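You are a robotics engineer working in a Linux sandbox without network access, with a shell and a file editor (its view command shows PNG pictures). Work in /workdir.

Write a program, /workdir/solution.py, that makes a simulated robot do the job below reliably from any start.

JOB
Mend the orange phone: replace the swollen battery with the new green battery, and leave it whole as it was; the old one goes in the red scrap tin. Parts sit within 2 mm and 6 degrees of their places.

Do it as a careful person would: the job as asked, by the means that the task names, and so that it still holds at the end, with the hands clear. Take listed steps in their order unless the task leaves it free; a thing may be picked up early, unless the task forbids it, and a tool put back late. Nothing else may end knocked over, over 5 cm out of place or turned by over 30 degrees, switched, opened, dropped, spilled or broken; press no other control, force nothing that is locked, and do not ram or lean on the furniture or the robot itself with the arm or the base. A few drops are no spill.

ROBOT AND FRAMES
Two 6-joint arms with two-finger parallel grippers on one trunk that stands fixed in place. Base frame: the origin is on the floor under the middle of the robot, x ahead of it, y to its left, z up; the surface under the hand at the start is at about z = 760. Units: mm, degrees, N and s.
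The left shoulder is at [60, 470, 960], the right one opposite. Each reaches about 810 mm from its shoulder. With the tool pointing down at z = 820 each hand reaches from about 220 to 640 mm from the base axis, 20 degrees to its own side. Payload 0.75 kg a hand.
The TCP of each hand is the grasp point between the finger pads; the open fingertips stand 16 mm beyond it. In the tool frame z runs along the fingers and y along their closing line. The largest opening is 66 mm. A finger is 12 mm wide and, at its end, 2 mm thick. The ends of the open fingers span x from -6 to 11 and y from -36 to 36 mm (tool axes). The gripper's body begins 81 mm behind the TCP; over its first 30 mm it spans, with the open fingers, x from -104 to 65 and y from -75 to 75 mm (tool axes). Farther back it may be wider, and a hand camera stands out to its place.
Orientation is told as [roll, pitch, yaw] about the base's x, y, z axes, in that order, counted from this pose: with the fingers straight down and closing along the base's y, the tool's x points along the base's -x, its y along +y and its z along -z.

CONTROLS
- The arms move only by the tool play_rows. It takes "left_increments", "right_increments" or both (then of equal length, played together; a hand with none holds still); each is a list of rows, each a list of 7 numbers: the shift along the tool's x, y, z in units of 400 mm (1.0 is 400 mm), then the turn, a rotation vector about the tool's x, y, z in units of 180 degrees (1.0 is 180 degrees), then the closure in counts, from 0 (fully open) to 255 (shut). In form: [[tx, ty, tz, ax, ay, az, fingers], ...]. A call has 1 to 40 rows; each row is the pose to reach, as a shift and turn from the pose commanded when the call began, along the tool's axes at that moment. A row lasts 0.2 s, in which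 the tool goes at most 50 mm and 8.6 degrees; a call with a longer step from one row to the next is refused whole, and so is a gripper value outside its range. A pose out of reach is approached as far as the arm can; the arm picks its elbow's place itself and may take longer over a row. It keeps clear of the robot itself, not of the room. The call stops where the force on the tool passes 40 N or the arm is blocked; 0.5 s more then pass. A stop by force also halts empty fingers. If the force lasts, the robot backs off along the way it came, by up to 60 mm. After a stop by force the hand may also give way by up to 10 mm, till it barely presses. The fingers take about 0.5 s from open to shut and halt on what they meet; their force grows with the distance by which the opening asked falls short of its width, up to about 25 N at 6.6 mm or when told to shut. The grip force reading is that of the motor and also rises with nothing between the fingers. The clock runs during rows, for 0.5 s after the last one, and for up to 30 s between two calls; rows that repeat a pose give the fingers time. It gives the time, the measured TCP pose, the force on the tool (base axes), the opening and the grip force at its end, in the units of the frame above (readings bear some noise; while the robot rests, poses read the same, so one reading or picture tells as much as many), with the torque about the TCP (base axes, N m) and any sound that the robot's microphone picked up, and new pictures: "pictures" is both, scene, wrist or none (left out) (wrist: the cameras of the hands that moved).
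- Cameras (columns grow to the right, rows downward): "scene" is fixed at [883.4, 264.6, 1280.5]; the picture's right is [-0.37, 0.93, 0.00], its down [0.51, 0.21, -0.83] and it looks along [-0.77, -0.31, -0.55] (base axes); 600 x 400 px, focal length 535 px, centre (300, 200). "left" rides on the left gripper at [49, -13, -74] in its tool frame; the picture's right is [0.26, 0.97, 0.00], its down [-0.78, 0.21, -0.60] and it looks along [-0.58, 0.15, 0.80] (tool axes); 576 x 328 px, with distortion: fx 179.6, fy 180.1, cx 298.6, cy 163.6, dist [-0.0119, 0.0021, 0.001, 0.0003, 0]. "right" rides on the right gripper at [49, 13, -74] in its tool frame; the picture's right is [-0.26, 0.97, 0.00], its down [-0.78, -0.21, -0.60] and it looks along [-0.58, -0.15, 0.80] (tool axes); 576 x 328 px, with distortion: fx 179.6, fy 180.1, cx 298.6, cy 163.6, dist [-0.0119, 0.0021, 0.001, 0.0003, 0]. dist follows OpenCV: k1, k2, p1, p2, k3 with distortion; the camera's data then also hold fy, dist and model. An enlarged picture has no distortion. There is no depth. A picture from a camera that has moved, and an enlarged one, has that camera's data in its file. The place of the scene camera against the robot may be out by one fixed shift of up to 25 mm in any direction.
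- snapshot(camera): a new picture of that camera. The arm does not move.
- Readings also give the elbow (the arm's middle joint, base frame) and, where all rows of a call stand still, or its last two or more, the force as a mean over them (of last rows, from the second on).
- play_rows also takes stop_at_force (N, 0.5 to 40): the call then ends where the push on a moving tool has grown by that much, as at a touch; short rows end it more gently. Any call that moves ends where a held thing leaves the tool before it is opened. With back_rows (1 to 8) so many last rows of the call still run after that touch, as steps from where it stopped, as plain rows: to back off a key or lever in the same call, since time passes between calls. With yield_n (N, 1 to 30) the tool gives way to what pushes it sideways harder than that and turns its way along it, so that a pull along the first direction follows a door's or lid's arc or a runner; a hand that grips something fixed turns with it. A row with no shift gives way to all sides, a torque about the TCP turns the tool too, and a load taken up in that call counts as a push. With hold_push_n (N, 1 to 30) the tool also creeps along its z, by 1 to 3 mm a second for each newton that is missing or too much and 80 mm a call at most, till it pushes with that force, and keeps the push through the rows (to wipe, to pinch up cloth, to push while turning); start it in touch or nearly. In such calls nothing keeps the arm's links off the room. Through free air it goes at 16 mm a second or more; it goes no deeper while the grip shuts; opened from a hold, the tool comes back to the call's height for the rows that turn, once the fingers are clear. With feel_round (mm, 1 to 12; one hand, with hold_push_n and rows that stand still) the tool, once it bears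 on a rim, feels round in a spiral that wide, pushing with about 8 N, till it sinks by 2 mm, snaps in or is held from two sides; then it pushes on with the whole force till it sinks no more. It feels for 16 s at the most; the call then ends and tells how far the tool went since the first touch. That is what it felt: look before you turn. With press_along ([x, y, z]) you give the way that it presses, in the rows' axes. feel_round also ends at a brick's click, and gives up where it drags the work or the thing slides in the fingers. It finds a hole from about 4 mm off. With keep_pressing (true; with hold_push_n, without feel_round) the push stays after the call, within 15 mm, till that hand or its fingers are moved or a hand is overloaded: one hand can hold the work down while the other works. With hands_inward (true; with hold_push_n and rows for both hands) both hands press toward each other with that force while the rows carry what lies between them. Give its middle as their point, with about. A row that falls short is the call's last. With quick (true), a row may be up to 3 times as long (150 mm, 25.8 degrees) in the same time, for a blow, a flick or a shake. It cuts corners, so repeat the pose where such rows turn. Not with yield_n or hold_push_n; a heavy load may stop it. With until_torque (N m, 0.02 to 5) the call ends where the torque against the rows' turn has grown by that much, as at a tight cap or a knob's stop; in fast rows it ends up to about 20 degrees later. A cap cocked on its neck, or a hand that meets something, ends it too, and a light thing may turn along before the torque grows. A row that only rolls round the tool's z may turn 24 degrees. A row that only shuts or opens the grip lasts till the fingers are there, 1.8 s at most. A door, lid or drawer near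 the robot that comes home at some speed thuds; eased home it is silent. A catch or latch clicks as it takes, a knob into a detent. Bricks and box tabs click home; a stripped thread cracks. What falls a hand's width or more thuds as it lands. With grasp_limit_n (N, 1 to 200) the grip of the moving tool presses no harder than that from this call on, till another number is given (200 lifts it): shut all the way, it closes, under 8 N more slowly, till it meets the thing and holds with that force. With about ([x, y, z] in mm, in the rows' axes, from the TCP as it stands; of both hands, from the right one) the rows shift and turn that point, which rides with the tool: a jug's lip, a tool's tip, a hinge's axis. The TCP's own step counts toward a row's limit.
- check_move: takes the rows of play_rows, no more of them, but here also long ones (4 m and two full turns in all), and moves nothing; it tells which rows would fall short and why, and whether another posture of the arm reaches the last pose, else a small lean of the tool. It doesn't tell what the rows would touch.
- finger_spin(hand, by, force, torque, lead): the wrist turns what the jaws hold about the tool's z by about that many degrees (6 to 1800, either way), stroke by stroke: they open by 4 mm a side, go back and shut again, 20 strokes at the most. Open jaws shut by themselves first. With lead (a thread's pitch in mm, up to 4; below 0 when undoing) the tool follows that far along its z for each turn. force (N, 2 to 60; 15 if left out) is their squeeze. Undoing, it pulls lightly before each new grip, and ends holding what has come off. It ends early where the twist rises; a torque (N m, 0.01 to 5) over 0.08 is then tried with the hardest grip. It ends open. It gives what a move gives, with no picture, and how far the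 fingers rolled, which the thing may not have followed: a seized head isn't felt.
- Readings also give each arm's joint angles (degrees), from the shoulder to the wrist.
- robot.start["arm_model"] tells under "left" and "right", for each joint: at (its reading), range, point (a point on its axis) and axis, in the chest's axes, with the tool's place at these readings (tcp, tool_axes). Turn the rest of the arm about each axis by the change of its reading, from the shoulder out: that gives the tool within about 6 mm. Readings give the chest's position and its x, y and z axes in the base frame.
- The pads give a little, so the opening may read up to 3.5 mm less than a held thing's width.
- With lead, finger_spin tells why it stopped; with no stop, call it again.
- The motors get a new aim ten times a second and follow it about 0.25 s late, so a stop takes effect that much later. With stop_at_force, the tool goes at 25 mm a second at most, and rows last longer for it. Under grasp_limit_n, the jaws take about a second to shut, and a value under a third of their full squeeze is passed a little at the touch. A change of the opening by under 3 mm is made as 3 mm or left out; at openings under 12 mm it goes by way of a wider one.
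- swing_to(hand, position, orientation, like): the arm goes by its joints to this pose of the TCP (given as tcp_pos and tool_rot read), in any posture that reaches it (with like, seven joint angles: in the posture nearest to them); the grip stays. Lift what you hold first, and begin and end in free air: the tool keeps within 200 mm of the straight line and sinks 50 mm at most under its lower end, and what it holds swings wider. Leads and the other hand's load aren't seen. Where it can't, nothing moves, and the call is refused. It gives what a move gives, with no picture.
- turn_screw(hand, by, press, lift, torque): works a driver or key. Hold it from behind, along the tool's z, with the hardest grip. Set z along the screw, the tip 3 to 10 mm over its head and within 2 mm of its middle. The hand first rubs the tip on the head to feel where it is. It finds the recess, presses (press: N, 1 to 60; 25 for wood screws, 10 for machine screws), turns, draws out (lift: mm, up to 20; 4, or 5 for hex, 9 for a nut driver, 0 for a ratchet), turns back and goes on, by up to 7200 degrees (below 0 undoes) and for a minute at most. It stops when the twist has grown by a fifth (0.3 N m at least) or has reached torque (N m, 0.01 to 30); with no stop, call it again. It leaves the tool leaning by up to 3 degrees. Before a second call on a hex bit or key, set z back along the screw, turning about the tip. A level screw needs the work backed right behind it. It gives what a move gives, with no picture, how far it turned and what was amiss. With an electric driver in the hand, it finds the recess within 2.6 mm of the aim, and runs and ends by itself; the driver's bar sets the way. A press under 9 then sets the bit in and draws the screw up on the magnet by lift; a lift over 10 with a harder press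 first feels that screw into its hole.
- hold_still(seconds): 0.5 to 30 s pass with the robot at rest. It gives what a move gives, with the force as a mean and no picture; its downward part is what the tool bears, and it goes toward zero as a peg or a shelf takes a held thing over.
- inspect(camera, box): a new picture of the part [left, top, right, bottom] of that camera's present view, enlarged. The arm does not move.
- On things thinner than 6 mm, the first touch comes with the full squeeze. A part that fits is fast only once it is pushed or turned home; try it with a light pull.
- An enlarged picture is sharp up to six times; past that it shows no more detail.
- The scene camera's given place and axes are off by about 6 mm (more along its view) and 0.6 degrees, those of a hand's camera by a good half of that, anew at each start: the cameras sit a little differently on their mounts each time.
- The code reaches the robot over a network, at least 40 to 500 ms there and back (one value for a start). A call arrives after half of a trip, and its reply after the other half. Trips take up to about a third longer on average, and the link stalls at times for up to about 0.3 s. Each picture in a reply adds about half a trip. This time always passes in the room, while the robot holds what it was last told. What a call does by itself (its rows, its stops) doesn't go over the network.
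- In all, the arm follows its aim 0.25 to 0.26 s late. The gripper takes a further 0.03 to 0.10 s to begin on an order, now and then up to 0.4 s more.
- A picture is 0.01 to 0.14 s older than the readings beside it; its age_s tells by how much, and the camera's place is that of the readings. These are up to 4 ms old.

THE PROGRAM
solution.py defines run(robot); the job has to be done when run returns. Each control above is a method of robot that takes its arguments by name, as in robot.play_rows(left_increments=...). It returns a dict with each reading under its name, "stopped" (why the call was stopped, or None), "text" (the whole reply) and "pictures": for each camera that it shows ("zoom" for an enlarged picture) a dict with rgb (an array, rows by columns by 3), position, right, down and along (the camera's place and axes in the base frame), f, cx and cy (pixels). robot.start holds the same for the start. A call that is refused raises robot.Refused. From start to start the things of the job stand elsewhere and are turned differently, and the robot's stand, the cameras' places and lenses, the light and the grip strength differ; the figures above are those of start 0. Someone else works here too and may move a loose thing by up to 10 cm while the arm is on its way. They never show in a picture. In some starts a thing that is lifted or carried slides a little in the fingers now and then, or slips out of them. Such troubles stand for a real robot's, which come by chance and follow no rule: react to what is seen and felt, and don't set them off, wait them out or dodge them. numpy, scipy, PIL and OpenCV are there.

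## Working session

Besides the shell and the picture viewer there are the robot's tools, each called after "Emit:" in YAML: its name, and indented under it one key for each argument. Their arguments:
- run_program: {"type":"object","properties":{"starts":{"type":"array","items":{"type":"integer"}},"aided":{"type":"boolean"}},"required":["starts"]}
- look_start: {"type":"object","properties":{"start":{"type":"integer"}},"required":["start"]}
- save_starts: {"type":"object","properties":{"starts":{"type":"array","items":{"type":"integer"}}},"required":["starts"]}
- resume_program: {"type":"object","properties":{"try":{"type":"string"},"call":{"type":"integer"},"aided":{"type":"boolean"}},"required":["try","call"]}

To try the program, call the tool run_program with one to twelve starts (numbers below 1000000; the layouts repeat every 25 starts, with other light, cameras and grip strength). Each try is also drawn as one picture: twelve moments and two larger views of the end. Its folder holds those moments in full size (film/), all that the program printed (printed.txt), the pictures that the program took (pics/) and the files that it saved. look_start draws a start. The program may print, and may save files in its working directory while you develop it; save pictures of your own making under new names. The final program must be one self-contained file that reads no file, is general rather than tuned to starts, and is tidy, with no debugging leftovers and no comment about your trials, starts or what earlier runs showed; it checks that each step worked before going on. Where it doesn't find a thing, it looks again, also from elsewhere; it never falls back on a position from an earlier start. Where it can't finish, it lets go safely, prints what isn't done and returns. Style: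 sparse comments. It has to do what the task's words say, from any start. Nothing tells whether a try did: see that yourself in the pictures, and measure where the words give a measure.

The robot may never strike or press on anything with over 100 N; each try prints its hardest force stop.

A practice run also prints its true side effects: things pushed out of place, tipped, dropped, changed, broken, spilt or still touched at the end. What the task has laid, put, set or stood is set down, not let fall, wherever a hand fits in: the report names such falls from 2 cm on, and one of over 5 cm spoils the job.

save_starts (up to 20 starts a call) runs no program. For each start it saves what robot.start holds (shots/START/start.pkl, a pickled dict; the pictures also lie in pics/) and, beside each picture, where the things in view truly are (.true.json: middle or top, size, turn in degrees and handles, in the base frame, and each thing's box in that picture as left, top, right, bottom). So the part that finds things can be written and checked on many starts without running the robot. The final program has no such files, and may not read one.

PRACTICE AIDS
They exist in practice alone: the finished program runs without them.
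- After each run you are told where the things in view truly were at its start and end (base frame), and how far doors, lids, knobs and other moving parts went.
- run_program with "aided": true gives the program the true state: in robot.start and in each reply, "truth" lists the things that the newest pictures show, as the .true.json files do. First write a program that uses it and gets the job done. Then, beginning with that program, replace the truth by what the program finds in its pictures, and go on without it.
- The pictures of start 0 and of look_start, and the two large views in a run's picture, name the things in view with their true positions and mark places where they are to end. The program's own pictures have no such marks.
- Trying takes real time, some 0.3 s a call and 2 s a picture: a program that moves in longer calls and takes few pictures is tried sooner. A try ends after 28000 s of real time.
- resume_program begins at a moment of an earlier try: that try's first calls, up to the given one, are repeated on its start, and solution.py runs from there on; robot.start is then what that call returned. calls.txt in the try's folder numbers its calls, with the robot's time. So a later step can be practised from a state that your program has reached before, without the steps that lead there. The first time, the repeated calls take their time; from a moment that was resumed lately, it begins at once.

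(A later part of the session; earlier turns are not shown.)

View /workdir/pics/m.png

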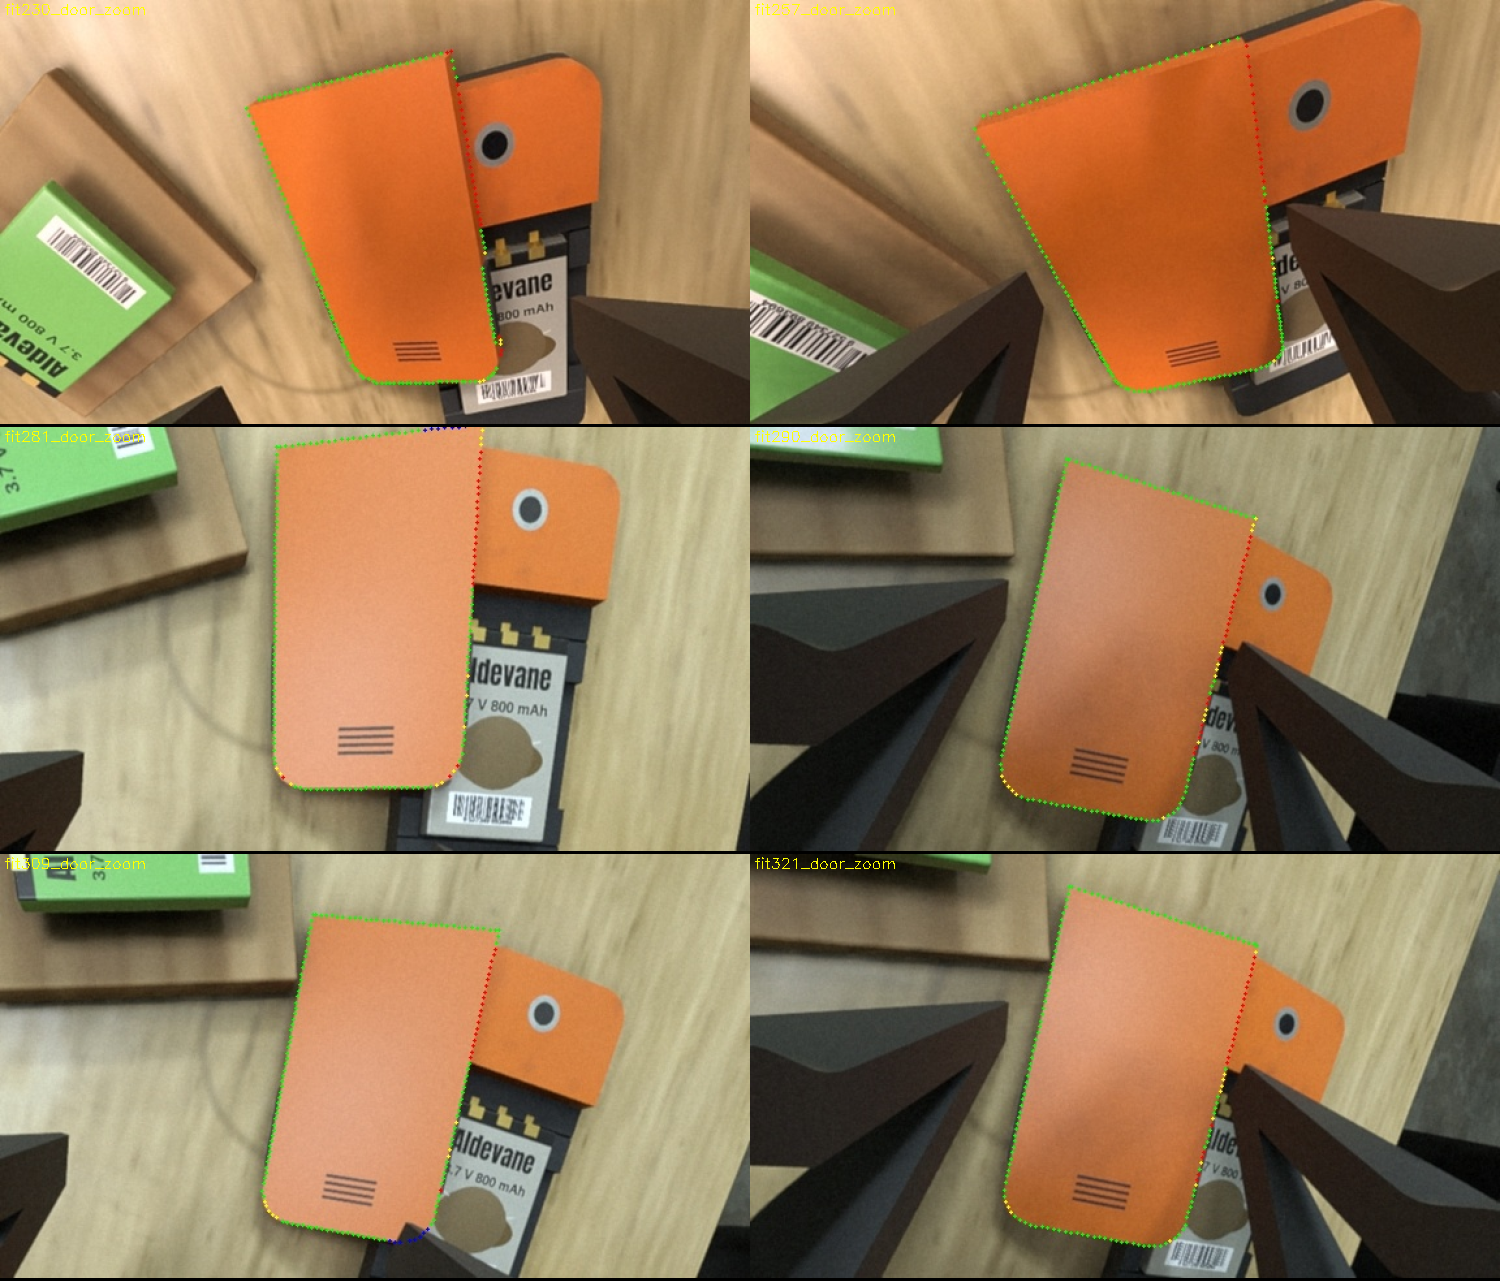

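```bash
cd /workdir && wc -l src/*.py && cat src/geo.py src/arm.py
```

```text
  287 src/arm.py
   88 src/bench.py
  122 src/dev.py
   86 src/geo.py
  499 src/job.py
  160 src/plan.py
  295 src/see.py
   66 src/x1.py
   32 src/x2.py
   44 src/x3.py
   33 src/x4.py
   29 src/x5.py
   20 src/x6.py
   11 src/x7.py
   34 src/x8.py
   45 src/xh.py
 1851 total
"""Replaces the swollen battery of the orange phone.

Lengths are in mm and angles in degrees. A thing's frame lies at the middle of its underside,
x toward the lens or the contacts; the door's frame is the phone's, raised to the deck.
"""
import contextlib
import math

import cv2
import numpy as np
from scipy.spatial.transform import Rotation


class Trouble(Exception):
    pass


def frame(R=np.eye(3), p=(0, 0, 0)):
    T = np.eye(4)
    T[:3, :3], T[:3, 3] = R, p
    return T


def pose(x=0, y=0, z=0, roll=0, pitch=0, yaw=0):
    return frame(Rotation.from_euler('xyz', (roll, pitch, yaw), degrees=True).as_matrix(), (x, y, z))


def inv(T):
    return frame(T[:3, :3].T, -T[:3, :3].T @ T[:3, 3])


def apply(T, P):
    return np.asarray(P, float) @ T[:3, :3].T + T[:3, 3]


def delta(x):
    return frame(Rotation.from_rotvec(x[3:], degrees=True).as_matrix(), x[:3])


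def undelta(T):
    return np.r_[T[:3, 3], Rotation.from_matrix(T[:3, :3]).as_rotvec(degrees=True)]


def error(A, B):
    """Shift and turn from B to A, in the axes that both are given in."""
    return np.r_[A[:3, 3] - B[:3, 3], Rotation.from_matrix(A[:3, :3] @ B[:3, :3].T).as_rotvec(degrees=True)]


def upright(axes):
    U, _, V = np.linalg.svd(np.array(axes, float).T)
    return U @ V


def heading(T):
    return np.degrees(np.arctan2(T[1, 0], T[0, 0]))


def lean_of(T):
    return np.degrees(np.arccos(np.clip(T[2, 2], -1, 1)))


def level(T):
    return pose(*T[:3, 3], yaw=heading(T))


def raised(T, dz):
    return frame(p=(0, 0, dz)) @ T


def moved(A, B, by=22, turn=15):
    return np.linalg.norm((A - B)[:2, 3]) > by or abs((heading(A) - heading(B) + 180) % 360 - 180) > turn


def lattice(*axes):
    return np.stack(np.meshgrid(*axes, indexing='ij'), -1).reshape(-1, len(axes)).astype(float)


BENCH = 760
DOWN = frame(np.diag([-1.0, 1.0, -1.0]))
TIP = frame(p=(4.5, 0, 16))


def tips(x=0, y=0, z=0, pitch=0, yaw=0):
    """A pose of the fingertips; a positive pitch leans the hand away from its camera."""
    return pose(x, y, z, 0, pitch, yaw) @ DOWN


SAG = np.array([0, 0.5, 0.1, 0, 0, 0])
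BAND = np.array([0.15, 1.0, 0.4, 0.15, 0.15, 0.12])
NEGLIGIBLE = np.array([0.04, 0.04, 0.08, 0.15, 0.12, 0.25])
STIFFNESS = np.array([1.3, 4.5, 3.7, 0.9, 2.6, 0.15])
SPARE = np.array([10, 4, 5, 10, 5, 12])
WIDE = 66
TOUCH = 6
BULGES = np.array([(-108, -15, -97), (-108, 15, -97), (50, 0, -75), (0, -55, -50), (0, 55, -50)])
STAND_FRONT, STAND_TOP = 215, 820


class Chain:
    """Kinematics of one arm's six joints, out to the fingertips."""

    def __init__(s, start, side):
        m = start['arm_model'][side]
        s.used = use = np.linalg.norm(m['axis'], axis=1) > 0.5
        s.at, s.range = np.array(m['at'])[use], np.array(m['range'])[use]
        s.point = np.array(m['point'])[use] + start['chest position']
        s.axis = np.array(m['axis'])[use]
        s.axis /= np.linalg.norm(s.axis, axis=1)[:, None]
        s.tip = frame(upright(m['tool_axes']), np.add(m['tcp'], start['chest position'])) @ TIP
        middle = s.point[4] + s.axis[4] * ((s.point[5] - s.point[4]) @ s.axis[4])
        s.wrist = apply(inv(s.tip), middle)
        s.links = np.linalg.norm([s.point[2] - s.point[1], middle - s.point[2]], axis=1)
        s.zeros = s.posture(s.tip)
        s.signs = np.sign((s.posture(s.fk(s.at + 2)) - s.zeros + 180) % 360 - 180)

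    def forward(s, q):
        T, axes, points = np.eye(4), [], []
        turns = Rotation.from_rotvec(s.axis * (q - s.at)[:, None], degrees=True).as_matrix()
        for a, p, R in zip(s.axis, s.point, turns):
            axes.append(T[:3, :3] @ a)
            points.append(apply(T, p))
            T = T @ frame(R, p - R @ p)
        T, axes = T @ s.tip, np.array(axes)
        return T, np.vstack([np.cross(axes, T[:3, 3] - points).T * np.pi / 180, axes.T]), points

    def fk(s, q):
        return s.forward(q)[0]

    def posture(s, T):
        """The joint angles in closed form, but for their zeros and signs; None out of reach."""
        x, y, h = T[:3, :3] @ s.wrist + T[:3, 3] - s.point[1]
        upper, fore = s.links
        chord = math.hypot(x, y, h)
        if not 150 < chord < upper + fore - 1:
            return None
        azimuth, slope = math.atan2(y, x), math.acos(h / chord)
        shoulder = slope - math.acos((upper ** 2 + chord ** 2 - fore ** 2) / (2 * upper * chord))
        elbow = slope + math.acos((fore ** 2 + chord ** 2 - upper ** 2) / (2 * fore * chord))
        c, n, C, N = math.cos(azimuth), math.sin(azimuth), math.cos(elbow), math.sin(elbow)
        R = np.array([[c * C, n * C, -N], [-n, c, 0], [c * N, n * N, C]]) @ T[:3, :3]
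        return np.degrees([azimuth, shoulder, elbow - shoulder, math.atan2(R[1, 2], R[0, 2]),
                           math.acos(min(R[2, 2], 1)), math.atan2(R[2, 1], -R[2, 0])])

    def guess(s, T):
        angles = s.posture(T)
        return None if angles is None else (s.at + s.signs * (angles - s.zeros) + 180) % 360 - 180

    def strain(s, poses):
        """Near zero for easy poses, above one near a limit of the arm, low over the stand or with much turning."""
        cost, twists = 0, []
        for T in poses:
            q, P = s.guess(T), apply(T, BULGES)
            headroom = P[P[:, 0] < STAND_FRONT, 2].min(initial=np.inf) - STAND_TOP
            if not s.within(q, SPARE) or abs(q[3]) > 85 or q[4] < 14 or headroom < 15:
                return np.inf
            cost += max(1 - (s.range[1, 1] - q[1] - SPARE[1]) / 18, 0) ** 2 + 0.5 * (q[5] / 150) ** 8 + (q[3] / 70) ** 4
            cost += 3 * (headroom < 48)
            twists.append(q[5] - q[0])
        return cost + (np.ptp(twists) / 170) ** 4

    def ik(s, T, q=None):
        q = s.guess(T) if q is None else q
        if q is None:
            return None
        for _ in range(40):
            A, J, _ = s.forward(q)
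            e = error(T, A)
            if np.abs(e).max() < 0.003:
                return q
            step = np.linalg.solve(J.T @ J + 1e-4 * np.eye(6), J.T @ e)
            q = q + step * min(1, 20 / np.abs(step).max())
        return None

    def within(s, q, margin):
        return q is not None and np.all((q > s.range[:, 0] + margin) & (q < s.range[:, 1] - margin))


class Rig:
    """Both hands; `catches` counts the latches heard to take, less those heard to let go."""

    def __init__(s, robot):
        s.robot, s.catches = robot, 0
        s.hands = [Hand(s, side) for side in ('left', 'right')]

    def call(s, control, **arguments):
        reply = getattr(s.robot, control)(**arguments)
        heard = ' '.join(line for line in reply['text'].split('\n') if line.startswith('heard'))
        s.catches += heard.count('snap') - heard.count('pop')
        if heard and control != 'play_rows': note('HEARD in', control, heard)  #DEV
        return reply

    def play(s, paths, hold=0, **options):
        """Plays a list of commanded poses for each hand given."""
        count = max(map(len, paths.values())) + hold
        for first in range(0, count, 40):
            part = {h: (p + p[-1:] * count)[first:min(first + 40, count)] for h, p in paths.items()}
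            reply = s.call('play_rows', **{h.side + '_increments': h.rows(p) for h, p in part.items()}, **options)
            lost = bool(reply['stopped']) or 'out of reach' in reply['text']
            for h in s.hands:
                reset = bool(reply['stopped']) or (lost and h in part)
                h.update(reply, None if reset else part[h][-1] if h in part else h.command)
            log(s, part, reply)  #DEV
            if lost:
                raise Trouble(reply['stopped'] or 'a pose was out of reach')


class Hand:
    """T is the fingertips' pose: the motors' reading, put right in lean and height by what the camera saw."""

    def __init__(s, rig, side):
        s.rig, s.side = rig, side
        start = rig.robot.start
        s.chain = Chain(start, side)
        s.asked, s.skew, s.lift = WIDE, np.eye(3), 0
        s.update(start, None)
        s.view = Picture(start['pictures'][side])
        s.mount = inv(s.T) @ s.view.place

    @property
    def T(s):
        return frame(s.skew @ s.reading[:3, :3], s.reading[:3, 3] + (0, 0, s.lift))

    def raw(s, T):
        return frame(s.skew.T @ T[:3, :3], T[:3, 3] - (0, 0, s.lift))

    def true_up(s, T):
        """Takes the measure from a thing seen flat on the bench, and gives its pose anew."""
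        seen = inv(s.T) @ T
        s.skew = level(T)[:3, :3] @ T[:3, :3].T @ s.skew
        s.lift += BENCH - (s.T @ seen)[2, 3]
        return s.T @ seen

    def strain(s, *poses):
        return s.chain.strain([s.raw(T) for T in poses])

    def update(s, reply, command):
        def read(name):
            return reply[f'{s.side}_{name}']
        s.reading = pose(*read('tcp_pos'), *read('tool_rot')) @ DOWN @ TIP
        s.force = np.array(reply.get(s.side + '_mean force', read('ft_force')), float)
        s.opening = read('opening')
        angles = np.array(read('joint angles'))[s.chain.used]
        q = s.chain.ik(s.reading, angles)
        q = angles if q is None else q
        aim = None if command is None else s.chain.ik(command, q)
        if aim is None:
            aim, s.slack = q, np.clip(SAG, -BAND, BAND)
        else:
            s.slack = np.clip(s.slack + aim - s.aim - (q - s.q), -BAND, BAND)
        s.q, s.aim, s.command = q, aim, s.reading if command is None else command

    def rows(s, path):
        start = TIP @ inv(s.command)
        fingers = int(round(255 * (1 - s.asked / WIDE)))
        steps = [undelta(start @ T @ inv(TIP)) for T in path]
        return [[*map(float, x[:3] / 400), *map(float, x[3:] / 180), fingers] for x in steps]

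    def ramp(s, aim, speed=8):
        """Commands that lead gently from the present joint aims to these."""
        x = undelta(inv(s.command) @ s.chain.fk(aim))
        n = int(max(np.linalg.norm(x[:3]) / speed, np.linalg.norm(x[3:]) / 4)) + 1
        return [s.chain.fk(s.aim + (aim - s.aim) * k / n) for k in range(1, n + 1)]

    def travel(s, *goals, speed=25):
        """Goes along straight lines, leading each joint by the lag that its friction causes."""
        q, T, slack, path = s.q, s.reading, s.slack, []
        surplus = s.aim - (q + slack - SAG)
        for goal in map(s.raw, goals):
            end = s.chain.ik(goal)
            if not s.chain.within(end, 1.5):
                raise Trouble(f'the {s.side} hand cannot reach there')
            n = int(max(np.linalg.norm(goal[:3, 3] - T[:3, 3]) / speed, np.abs(end - q).max() / 5, 2)) + 1
            last = q
            for t in np.arange(1, n + 1) / n:
                guess = q + (end - q) * t
                here = s.chain.ik(frame(s.chain.fk(guess)[:3, :3], T[:3, 3] + (goal - T)[:3, 3] * t), guess)
                here = here if s.chain.within(here, 1.5) else guess
                slack = np.clip(slack + 3 * (here - last), -BAND, BAND)
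                surplus, last = surplus * 0.5, here
                path.append(s.chain.fk(here + slack - SAG + surplus))
            q, T = end, goal
        s.rig.play({s: smoothed(s.command, path)}, hold=1)

    def nudge(s, goal, gain=0.75):
        """One correction toward a goal. Tells whether the tips bear on something that keeps them from sinking."""
        height, end = s.T[2, 3], s.chain.ik(s.raw(goal), s.q)
        if not s.chain.within(end, 1):
            raise Trouble(f'the {s.side} hand cannot reach there')
        e = end - s.q
        step = np.where(np.abs(e) > NEGLIGIBLE, e * gain + (np.sign(e) * BAND - s.slack) * 0.7, 0)
        s.rig.play({s: s.ramp(s.aim + step, 15)})
        return s.force[2] > (TOUCH if s.T[2, 3] > max(height - 0.4, goal[2, 3]) else 2 * TOUCH)

    def settle(s, goal, tolerance):
        """Corrects until the tips are within these bounds along, across and above the goal."""
        axes = level(goal @ DOWN)[:3, :3]
        for _ in range(12):
            e = error(s.T, goal)
            if np.all(np.abs(e[:3] @ axes) < tolerance) and np.abs(e[3:]).max() < 1.2 or s.nudge(goal):
                break
        note(s.side, 'settled', _, error(s.T, goal)[:3] @ axes, e[3:], 'F', s.force)  #DEV

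    def lower(s, goal, step=1.5):
        """Sinks toward the goal in short steps until it bears on something."""
        for _ in range(30):
            above = s.T[2, 3] - goal[2, 3]
            if above < 0.3 or s.nudge(raised(goal, max(above - step / 0.75, 0))):
                break
        note(s.side, 'lowered', _, error(s.T, goal), 'F', s.force)  #DEV

    def load(s, force):
        """Adds this upward force to what the tips exert, by bending the joints' aims."""
        s.rig.play({s: s.ramp(s.aim + s.chain.forward(s.q)[1][2] * force * 0.18 / np.pi / STIFFNESS, 4)}, hold=3)

    def relax(s):
        s.rig.play({s: s.ramp(s.q - SAG, 6)}, hold=1)

    def jaws(s, opening):
        s.asked = opening
        s.rig.play({s: [s.command]}, hold=5 if opening == 0 else 3)

    def grips(s, kind):
        return abs(s.opening + 0.5 - kind.width) < 3

    def picture(s, around=None, margin=10):
        """The camera's whole view, or the part round these points enlarged."""
        s.view.place = s.T @ s.mount
        if around is None:
            data = s.rig.call('snapshot', camera=s.side)['pictures'][s.side]
        else:
            full = np.array(s.view.rgb.shape[1::-1])
            uv = np.clip(s.view.pixels(around), 0, full)
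            lo, hi = uv.min(0) - margin, uv.max(0) + margin
            size = full * np.clip(((hi - lo) / full).max(), 1 / 6, 1)
            lo = np.clip((lo + hi - size) / 2, 0, full - size)
            data = s.rig.call('inspect', camera=s.side, box=[int(x) for x in (*lo, *(lo + size))])['pictures']['zoom']
        return s.masked(Picture(data), s.T)

    def masked(s, pic, T):
        pic.place, pic.hidden[:] = T @ s.mount, 0
        for side in (-1, 1):
            pic.hide(apply(T, finger_corners(s.opening, side)))
        return pic

    def would_see(s, T, P, body):
        """Which points would show with the tips at this pose and a body in the way."""
        s.masked(s.view, T).hide(body)
        return s.view.shows(s.view.pixels(P))

    def calibrate(s):
        """Finds where the camera really sits from its view of the open fingers."""
        shape = finger_edges(s.opening)
        pic = s.picture(apply(s.T, shape(None)[0]), 22)
        pic.hidden[:] = 0
        span = np.arange(-12, 12.1, 1.5)
        T = best_shift(pic, s.T, shape, lattice(span, span, span), 5)
        T, share = fit(pic, T, shape, (8, 4, 3, 2), (50, 50, 50, 2, 2, 2))
        note(s.side, 'calibration', undelta(inv(s.T) @ T), share)  #DEV
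        if share > 0.7:
            s.mount = inv(T) @ pic.place
        return share > 0.7


def smoothed(start, path):
    """The path with poses put in where a step would be too long for one row."""
    out = []
    for T in path:
        x = undelta(inv(start) @ T)
        n = int(max(np.linalg.norm(x[:3]) / 40, np.linalg.norm(x[3:]) / 8)) + 1
        out += [start @ delta(x * k / n) for k in range(1, n + 1)]
        start = T
    return out
```

```bash
cd /workdir && cat src/job.py
```

```text
LOOK = 45
ATTEMPTS = 9


class Job:
    def __init__(s, robot):
        s.robot, s.rig = robot, Rig(robot)
        s.hands = s.rig.hands
        s.site = site = Site(s.hands)
        s.phone, s.door, s.old, s.new, s.tin = site.phone, site.door, site.old, site.new, site.tin
        s.scene = Picture(robot.start['pictures']['scene'])
        s.shift, s.home = np.zeros(3), None

    # Seeing

    def glance(s, things, fresh=False):
        """Checks with the scene camera where these things lie, and gives those that it sees."""
        s.scene = Picture(s.rig.call('snapshot', camera='scene')['pictures']['scene'])
        s.scene.place[:3, 3] += s.shift
        for held in filter(None, map(s.site.held, s.hands)):
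            s.scene.hide(held.box())
        found = {thing: find(s.scene, thing.kind, thing.T, 330 if thing.misses else 130) for thing in things}
        for thing, T in found.items():
            seen(s, None, s.scene, thing, T, 0, 'scene')  #DEV
            if T is not None and (fresh or thing.misses or moved(T, thing.T)):
                thing.T = pose(*cast(s.scene.place[:3, 3], T[:3, 3], thing.T[2, 3]), yaw=heading(T))
        return [thing for thing in things if found[thing] is not None]

    def survey(s, fresh=False):
        """Finds the loose things again; the hands look for what stays missing."""
        things = [thing for thing in s.site.lying(but=s.site.rest) if thing is not s.old or thing.misses]
        found = s.glance(things, fresh)
        for thing in things:
            if thing.misses > (thing in found):
                s.hunt(thing)
        if s.new.within is None and not s.new.upsets and s.new.T[2, 3] > BENCH + REST.top - 4:
            s.site.rest.T = raised(level(s.new.T), BENCH - s.new.T[2, 3])

    def hunt(s, thing):
        stands = sorted(lattice((280, 380), (-200, -70, 70, 200)), key=lambda p: np.linalg.norm(p + (60, 0) - thing.T[:2, 3]))
        for x, y in stands:
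            hand = s.hands[int(y < 0)]
            s.fly(hand, tips(x, y, BENCH + 110))
            pic = s.view(hand)
            s.park(hand)
            for z in (thing.T[2, 3], BENCH):
                T = find(pic, thing.kind, pose(x + 60, y, z, yaw=heading(thing.T)), 180)
                note('hunt', thing.name, x, y, pic.found)  #DEV
                if T is not None:
                    thing.T, thing.misses = T, 0
                    return
        raise Trouble(f'the {thing.name} is not to be seen')

    def view(s, hand, around=None, part=None):
        """A picture in which the part under the hand is measured anew and then left out."""
        part = part or s.site.held(hand)
        pic = hand.picture(around if around is None or part is None else np.vstack([around, part.box()]))
        if part:
            if part.within is hand:
                T, share = track(pic, [part.clamped()], part.kind, (0.3, 3, 2))
            else:
                T, share = track(pic, [part.T], part.kind, (2, 2, 10))
            seen(s, hand, pic, part, T, share, 'held')  #DEV
            if share > 0.5:
                part.T = T
            pic.hide(part.box())
        return pic

    def look(s, hand, thing, reach=0, part=None):
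        """Measures a thing from the hand; with a reach, after searching that far round where it should be."""
        T, tilt = thing.T, 1
        truing = reach and thing is s.phone and not s.site.held(hand)
        if reach:
            pic = s.view(hand, part=part)
            for dz, tilt in ((0, 2), (10, 15), (-12, 2)):
                T = find(pic, thing.kind, raised(thing.T, dz), reach, tilt)
                if T is not None:
                    break
            seen(s, hand, pic, thing, T, pic.found, 'wide')  #DEV
        if T is not None:
            pic = s.view(hand, apply(T, thing.kind.corners), part)
            askew = thing.upsets and thing is not s.phone
            turns = (15, 15, 20) if truing or askew else (tilt, tilt, 20)
            T, share = track(pic, [T], thing.kind, turns)
            if share < (0.95 if askew else 0.8):
                leans = lattice((-14, 0, 14), (-14, 0, 14)) if askew else [(0, 0)]
                T, share = track(pic, [T] + [level(T) @ pose(0, 0, 0, *lean) for lean in leans], thing.kind, turns)
            seen(s, hand, pic, thing, T, share, 'zoom')  #DEV
            T = T if share > 0.62 else None
        if T is None:
            thing.misses += 1
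            raise Trouble(f'the {thing.name} is not where it was')
        if truing and lean_of(hand.raw(T)) < 10 and abs(T[2, 3] - BENCH) < 18:
            T = hand.true_up(T)
            note(hand.side, 'skew', rel(frame(hand.skew))[3:], 'lift', hand.lift)  #DEV
        thing.T, thing.misses = T, 0

    def approach(s, hand, thing, go, reach=130):
        """Goes to where a thing should be and looks, until it is there."""
        for looks_left in (2, 1, 0):
            expected = thing.T
            go()
            try:
                s.look(hand, thing, reach)
            except Trouble:
                if not (looks_left and s.site.held(hand)):
                    raise
                s.glance([thing])
            else:
                if not moved(thing.T, expected, 30):
                    return
        raise Trouble(f'the {thing.name} does not stay put')

    def visit(s, thing):
        _, hand, grip, _ = cheapest([s.site.route(thing, thing.T, [thing.T])], f'way to reach the {thing.name}')
        s.approach(hand, thing, lambda: s.fly(hand, raised(level(thing.T) @ grip, LOOK + 15)))
        return hand

    # Moving

    def fly(s, hand, goal):
        way = [raised(T, BENCH + 70 - T[2, 3]) for T in (hand.T, goal) if T[2, 3] < BENCH + 62]
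        hand.travel(*way, goal)

    def park(s, hand):
        goal = s.site.parking(hand, s.scene.place[:3, 3])
        if np.linalg.norm((goal - hand.T)[:3, 3]) > 30:
            hand.asked = WIDE
            s.fly(hand, goal)

    def take(s, hand, thing, grip):
        sight = s.phone if thing is s.door and thing.within is s.phone else thing
        planned, hand.asked = thing.T, thing.kind.width + PLAY
        s.approach(hand, sight, lambda: s.fly(hand, raised(thing.T @ grip, LOOK)), 35 if thing.within else 130)
        if moved(thing.T, planned, 35):
            raise Trouble(f'the {thing.name} lies elsewhere')
        above = thing.kind.top + 6 - grip[2, 3]
        hand.travel(thing.T @ raised(grip, above + 4))
        hand.settle(thing.T @ raised(grip, above), (2, 2, 3))
        s.look(hand, sight)
        for _ in range(3):
            hand.settle(thing.T @ grip, (1, 1, 0.7))
            s.look(hand, sight)
            off = np.abs(error(inv(thing.T) @ hand.T, grip))
            if np.all(off < (2, 2, 1.2, 3, 4, 3)) or off[2] > 2.5 and hand.force[2] > 1.5 * TOUCH:
                break
        if np.any(off[:3] > (5, 4, 2.5)):
            raise Trouble(f'the fingers do not get to the {thing.name}')
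        hand.jaws(0)
        if not hand.grips(thing.kind):
            raise Trouble(f'the fingers missed the {thing.name}')
        s.look(hand, sight)

    def release(s, hand):
        if hand.asked == 0:
            hand.relax()
            hand.jaws(min(hand.opening + PLAY, WIDE))
        thing = s.site.held(hand)
        if thing:
            thing.pass_to(None)
            thing.upsets = int(not s.site.clear(thing))
        if hand.T[2, 3] < BENCH + 45:
            hand.travel(raised(hand.T, BENCH + 55 - hand.T[2, 3]))

    def carry(s, thing, goal):
        """Brings a held thing over a goal, just high enough to clear all that lies on the bench."""
        hand = thing.within
        for T, speed in ((thing.T, 8), (goal, 15)):
            hand.travel(raised(T, CARRY - T[2, 3]) @ inv(thing.place), speed=speed)
            if not hand.grips(thing.kind):
                raise Trouble(f'the {thing.name} has slipped')

    def lay(s, thing, goal):
        hand = thing.within
        s.view(hand, thing.box())
        hand.travel(raised(goal, 9) @ inv(thing.place), speed=10)
        hand.lower(raised(goal, -12) @ inv(thing.place))
        s.release(hand)
        thing.T = goal
        s.look(hand, thing, 130)

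    def put(s, thing, goal):
        s.carry(thing, goal)
        s.lay(thing, goal)

    def touch(s, hand, part):
        top = frame(hand.T[:3, :3], apply(part.T, (part.kind.middle - 2, 0, part.kind.top)))
        hand.jaws(0)
        hand.travel(raised(top, 10), speed=10)
        hand.settle(raised(top, 7), (2, 2, 2))
        hand.lower(raised(top, -6))

    def withdraw(s, hand):
        hand.relax()
        hand.travel(raised(hand.T, 45))
        hand.jaws(WIDE)

    def draw_clear(s, part):
        """Draws a part away from what hems it in, with the fingertips pressed lightly on it."""
        hand = s.visit(part)
        goal = level(s.tin.T) if s.tin.covers(part.T) else s.site.near(part, part.T)
        shift = (goal - part.T)[:3, 3]
        note('draw clear', shift)  #DEV
        s.touch(hand, part)
        pressed = raised(hand.T, -5)
        hand.travel(pressed, frame(p=shift) @ pressed, speed=4)
        note('drawn', hand.T[:3, 3], hand.force)  #DEV
        part.T = frame(p=shift) @ level(part.T)
        s.withdraw(hand)
        s.look(hand, part, 130)
        s.park(hand)

    def fetch(s, thing, goals):
        """Takes a thing with a hand and a grip that get it to one of the goals, by way of the bench if need be."""
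        if thing.upsets in (2, 4, 6) and thing.within is None and thing is not s.phone:
            thing.upsets += 1
            s.draw_clear(thing)
        if s.site.route(thing, thing.T, goals)[0] == np.inf:
            stop = s.site.stopover(thing, goals)
            hand = s.fetch(thing, [stop])
            s.put(thing, stop)
            s.park(hand)
        cost, hand, grip, _ = cheapest([s.site.route(thing, thing.T, goals)], f'grip for the {thing.name}')
        note('fetch', thing.name, hand.side, reltip(grip), cost)  #DEV
        thing.tried(grip)
        try:
            s.take(hand, thing, grip)
        finally:
            thing.upsets += 1
        s.site.assign(thing, hand, inv(hand.T) @ thing.T)
        return hand

    def pull_out(s, part):
        """One hand holds the phone down while the other pulls a latched part off it."""
        if s.site.roles(s.phone.T)[0] + s.site.hindrance(s.phone, s.phone.T, HOLD) > 2.5 or not s.site.clear(s.phone):
            s.shift_phone(s.site.workplace())
        _, holder, worker = cheapest([s.site.roles(s.phone.T)], 'way to reach the phone with both hands')
        s.take(holder, s.phone, HOLD)
        for _ in range(6):
            if holder.force[2] < 17:
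                holder.load((holder.force[2] - 21) * 0.6)
        s.rig.catches = 0
        s.take(worker, part, part.pull)
        start, place, gap = worker.T, inv(worker.T) @ part.T, (worker.T - holder.T)[2, 3]

        def parted():
            return (worker.T - holder.T)[2, 3] > gap + 10 and holder.grips(s.phone.kind)

        try:
            worker.relax()
            for force in [4] + [1.5] * 15:
                worker.load(force)
                if s.rig.catches < 0:
                    worker.travel(raised(start, 22), speed=5)
                note('pull', worker.T[2, 3] - start[2, 3], worker.force, 'holder', holder.T[:3, 3], holder.force, s.rig.catches)  #DEV
                if parted() or not (worker.grips(part.kind) and holder.grips(s.phone.kind)):
                    break
        finally:
            if parted() and worker.grips(part.kind) or s.rig.catches < 0 and not worker.grips(part.kind):
                s.site.assign(part, worker, place)
        if part.within is s.phone:
            raise Trouble(f'the {part.name} did not come loose')
        s.release(holder)
        s.park(holder)

    def shift_phone(s, goal):
        note('phone to', rel(goal))  #DEV
        hand = s.fetch(s.phone, [goal])
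        if s.home is None:
            s.home = level(s.phone.T)
        s.put(s.phone, goal)
        s.park(hand)

    def misfit(s, part):
        """How far a part is from its seat, against what a snap needs."""
        off = undelta(inv(s.phone.T @ part.seat) @ part.T)
        note('misfit', off)  #DEV
        return (np.abs(off) / (1.3, 1.0, 3.0, 5, 4, 2.5)).max()

    def snapped(s):
        return s.rig.catches > 0

    def line_up(s, hand, part):
        """Sets a held part lightly on its seat, again and again until it lies true."""
        def aim(back, up):
            return s.phone.T @ pose(-back * (part is s.door), 0, up) @ part.seat @ inv(part.place)

        hand.travel(aim(4, 14), speed=10)
        hand.settle(aim(3, 9), (1.5, 1.5, 2))
        for attempt in range(5):
            s.look(hand, s.phone)
            hand.settle(aim(1.5, 4), (0.6, 0.6, 1))
            s.look(hand, s.phone)
            hand.lower(aim(0.6, -3), 1.2)
            s.look(hand, s.phone)
            if s.snapped() or s.misfit(part) < 1 + 0.2 * attempt:
                return
            hand.travel(aim(1.5, 5))
        raise Trouble(f'the {part.name} does not line up')

    def press(s, hand, limit):
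        for _ in range(14):
            if s.snapped() or hand.force[2] > limit:
                break
            hand.load(-3)
            note('press', hand.T[:3, 3], hand.force, s.rig.catches)  #DEV

    def in_seat(s, hand, part):
        s.look(hand, s.phone, part=part)
        return s.misfit(part) < 2

    def press_from_above(s, hand, part):
        if not s.in_seat(hand, part):
            raise Trouble(f'the {part.name} is not in its seat')
        s.touch(hand, part)
        s.press(hand, 32)
        s.withdraw(hand)

    def tug(s, hand, part):
        """Lifts a part that lies on the phone; if the phone comes along, it is fast and is set down again."""
        home = level(s.phone.T)
        hand.travel(raised(hand.T, 12), speed=4)
        s.phone.T = raised(s.phone.T, 6)
        s.look(hand, s.phone, 40)
        note('tug', (part.T - s.phone.T @ part.seat)[:3, 3])  #DEV
        if np.linalg.norm((part.T - s.phone.T @ part.seat)[:3, 3]) > 6:
            return False
        s.rig.catches = 1
        s.site.assign(part, s.phone, part.seat)
        s.phone.pass_to(hand)
        s.lay(s.phone, home)
        return True

    def seat(s, part):
        """Fits a part and presses it home. If no snap is heard, the next attempt tries it with a light pull."""
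        if part.within is s.phone and s.snapped():
            return
        hand = s.fetch(part, [s.phone.T @ part.seat])
        if s.phone.covers(part.T) and s.tug(hand, part):
            return
        s.approach(hand, s.phone, lambda: s.carry(part, s.site.lookout(part)))
        s.carry(part, s.phone.T @ part.seat)
        s.rig.catches, seated = 0, False
        try:
            s.line_up(hand, part)
            s.press(hand, 26)
            s.release(hand)
            if not s.snapped():
                s.press_from_above(hand, part)
                seated = s.in_seat(hand, part)
        finally:
            if seated or s.snapped():
                s.site.assign(part, s.phone, part.seat)
        if not s.snapped():
            raise Trouble(f'the {part.name} was not heard to snap in')
        s.look(hand, s.phone)

    def empty_hands(s):
        for hand in s.hands:
            if hand.asked == 0:
                hand.relax()
        for hand in sorted(s.hands, key=lambda h: s.site.held(h) is not None):
            thing = s.site.held(hand)
            if thing:
                hand.jaws(0)
                if hand.grips(thing.kind):
                    s.glance([other for other in s.site.lying() if other.misses and other.kind.edges])
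                    s.put(thing, s.site.aside(thing))
                else:
                    thing.pass_to(None)
                    thing.T, thing.upsets = pose(*thing.T[:2, 3], BENCH, yaw=heading(thing.T)), 1
            s.release(hand)
            s.park(hand)

    def recover(s):
        """Leaves both hands empty and parked, and what they held on the bench."""
        for _ in range(4):
            try:
                return s.empty_hands()
            except (Trouble, s.robot.Refused) as trouble:
                print('Trouble:', trouble)
                troubled(s)  #DEV
        for hand in s.hands:
            with contextlib.suppress(Trouble, s.robot.Refused):
                if s.site.held(hand):
                    hand.lower(raised(hand.T, -60), 3)
                s.release(hand)

    # The steps

    def get_ready(s):
        """Finds the things, then lines up the hands' cameras with the fingers and the scene camera with the hands."""
        site = s.site
        for thing in (s.phone, s.new, s.tin):
            T = find(s.scene, thing.kind, thing.T, 330)
            if T is not None:
                thing.T, thing.misses = pose(*cast(s.scene.place[:3, 3], T[:3, 3], thing.T[2, 3]), yaw=heading(T)), 0
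        site.rest.T = raised(s.new.T, -REST.top)
        site.bench = Bench(s.scene, site.lying())
        for hand in s.hands:
            s.park(hand)
        for hand in s.hands:
            s.calibrate(hand)
            s.park(hand)
        s.survey()
        s.park(s.visit(s.phone))
        T = s.phone.T
        s.survey(fresh=True)
        shift = np.r_[(T - s.phone.T)[:2, 3], 0]
        note('shift', shift)  #DEV
        if np.linalg.norm(shift) > 60:
            raise Trouble('the cameras disagree about the phone')
        s.shift += shift
        site.bench.shift = s.shift
        s.survey(fresh=True)

    def calibrate(s, hand):
        ground = Thing('ground', Kind(-20, 70, 65, 0))
        stands = [(cost + hand.strain(T @ tips(z=90)) + np.linalg.norm((T - hand.T)[:2, 3]) / 300, T)
                  for cost, T in s.site.places(ground, (-30, 0, 30))]
        for cost, T in sorted(stands, key=lambda stand: stand[0])[:100:20] + [(0, pose(330, 0, BENCH))]:
            if cost < np.inf:
                s.fly(hand, T @ tips(z=90))
                if hand.calibrate():
                    return
        raise Trouble(f'the {hand.side} camera does not make out its fingers')

    def open_phone(s):
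        if s.door.within is s.phone:
            s.pull_out(s.door)
        elif s.site.clear(s.door):
            return
        else:
            s.fetch(s.door, [s.door.T])
        s.put(s.door, s.site.aside(s.door))

    def scrap_old(s):
        def goal():
            grip = inv(s.old.place)
            return cheapest(((hand.strain(hand.T, T @ grip), T) for T in s.site.in_tin()), 'way to the tin')[1]

        def landed(hand):
            if s.tin.covers(s.old.T):
                s.look(hand, s.tin, 40)
            if s.site.scrapped():
                s.old.pass_to(s.tin)
            return s.old.within is s.tin

        if s.old.within is s.phone:
            s.pull_out(s.old)
        elif s.old.within is None:
            hand = s.visit(s.old)
            if not landed(hand):
                s.park(hand)
                s.fetch(s.old, s.site.in_tin())
        if s.old.within in s.hands:
            hand = s.old.within
            s.approach(hand, s.tin, lambda: s.carry(s.old, goal()))
            s.put(s.old, goal())
            if not landed(hand):
                raise Trouble('the swollen battery does not lie flat in the tin')

    def put_back(s):
        s.seat(s.door)
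        if s.home is not None and moved(s.phone.T, s.site.near(s.phone, s.home)):
            s.shift_phone(s.site.near(s.phone, s.home))
        if not s.snapped():
            raise Trouble('the door has come loose again')

    def attempt(s, step):
        for _ in range(ATTEMPTS):
            try:
                if s.site.bench:
                    s.survey()
                step()
                for hand in s.hands:
                    s.park(hand)
                return True
            except (Trouble, s.robot.Refused) as trouble:
                print('Trouble:', trouble)
                troubled(s)  #DEV
                s.recover()
        return False


def run(robot):
    robot = Counted(robot)  #DEV
    job = Job(robot)
    steps = [('find the things', job.get_ready), ('take off the door', job.open_phone),
             ('put the swollen battery in the tin', job.scrap_old), ('fit the new battery', lambda: job.seat(job.new)),
             ('refit the door', lambda: job.seat(job.door)), ('put the phone back', job.put_back)]
    for k, (name, step) in enumerate(steps):
        begin(job, name)  #DEV
        if not job.attempt(step):
            print('Not done:', ', '.join(name for name, _ in steps[k:]))
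            return
    print('Done.')
```

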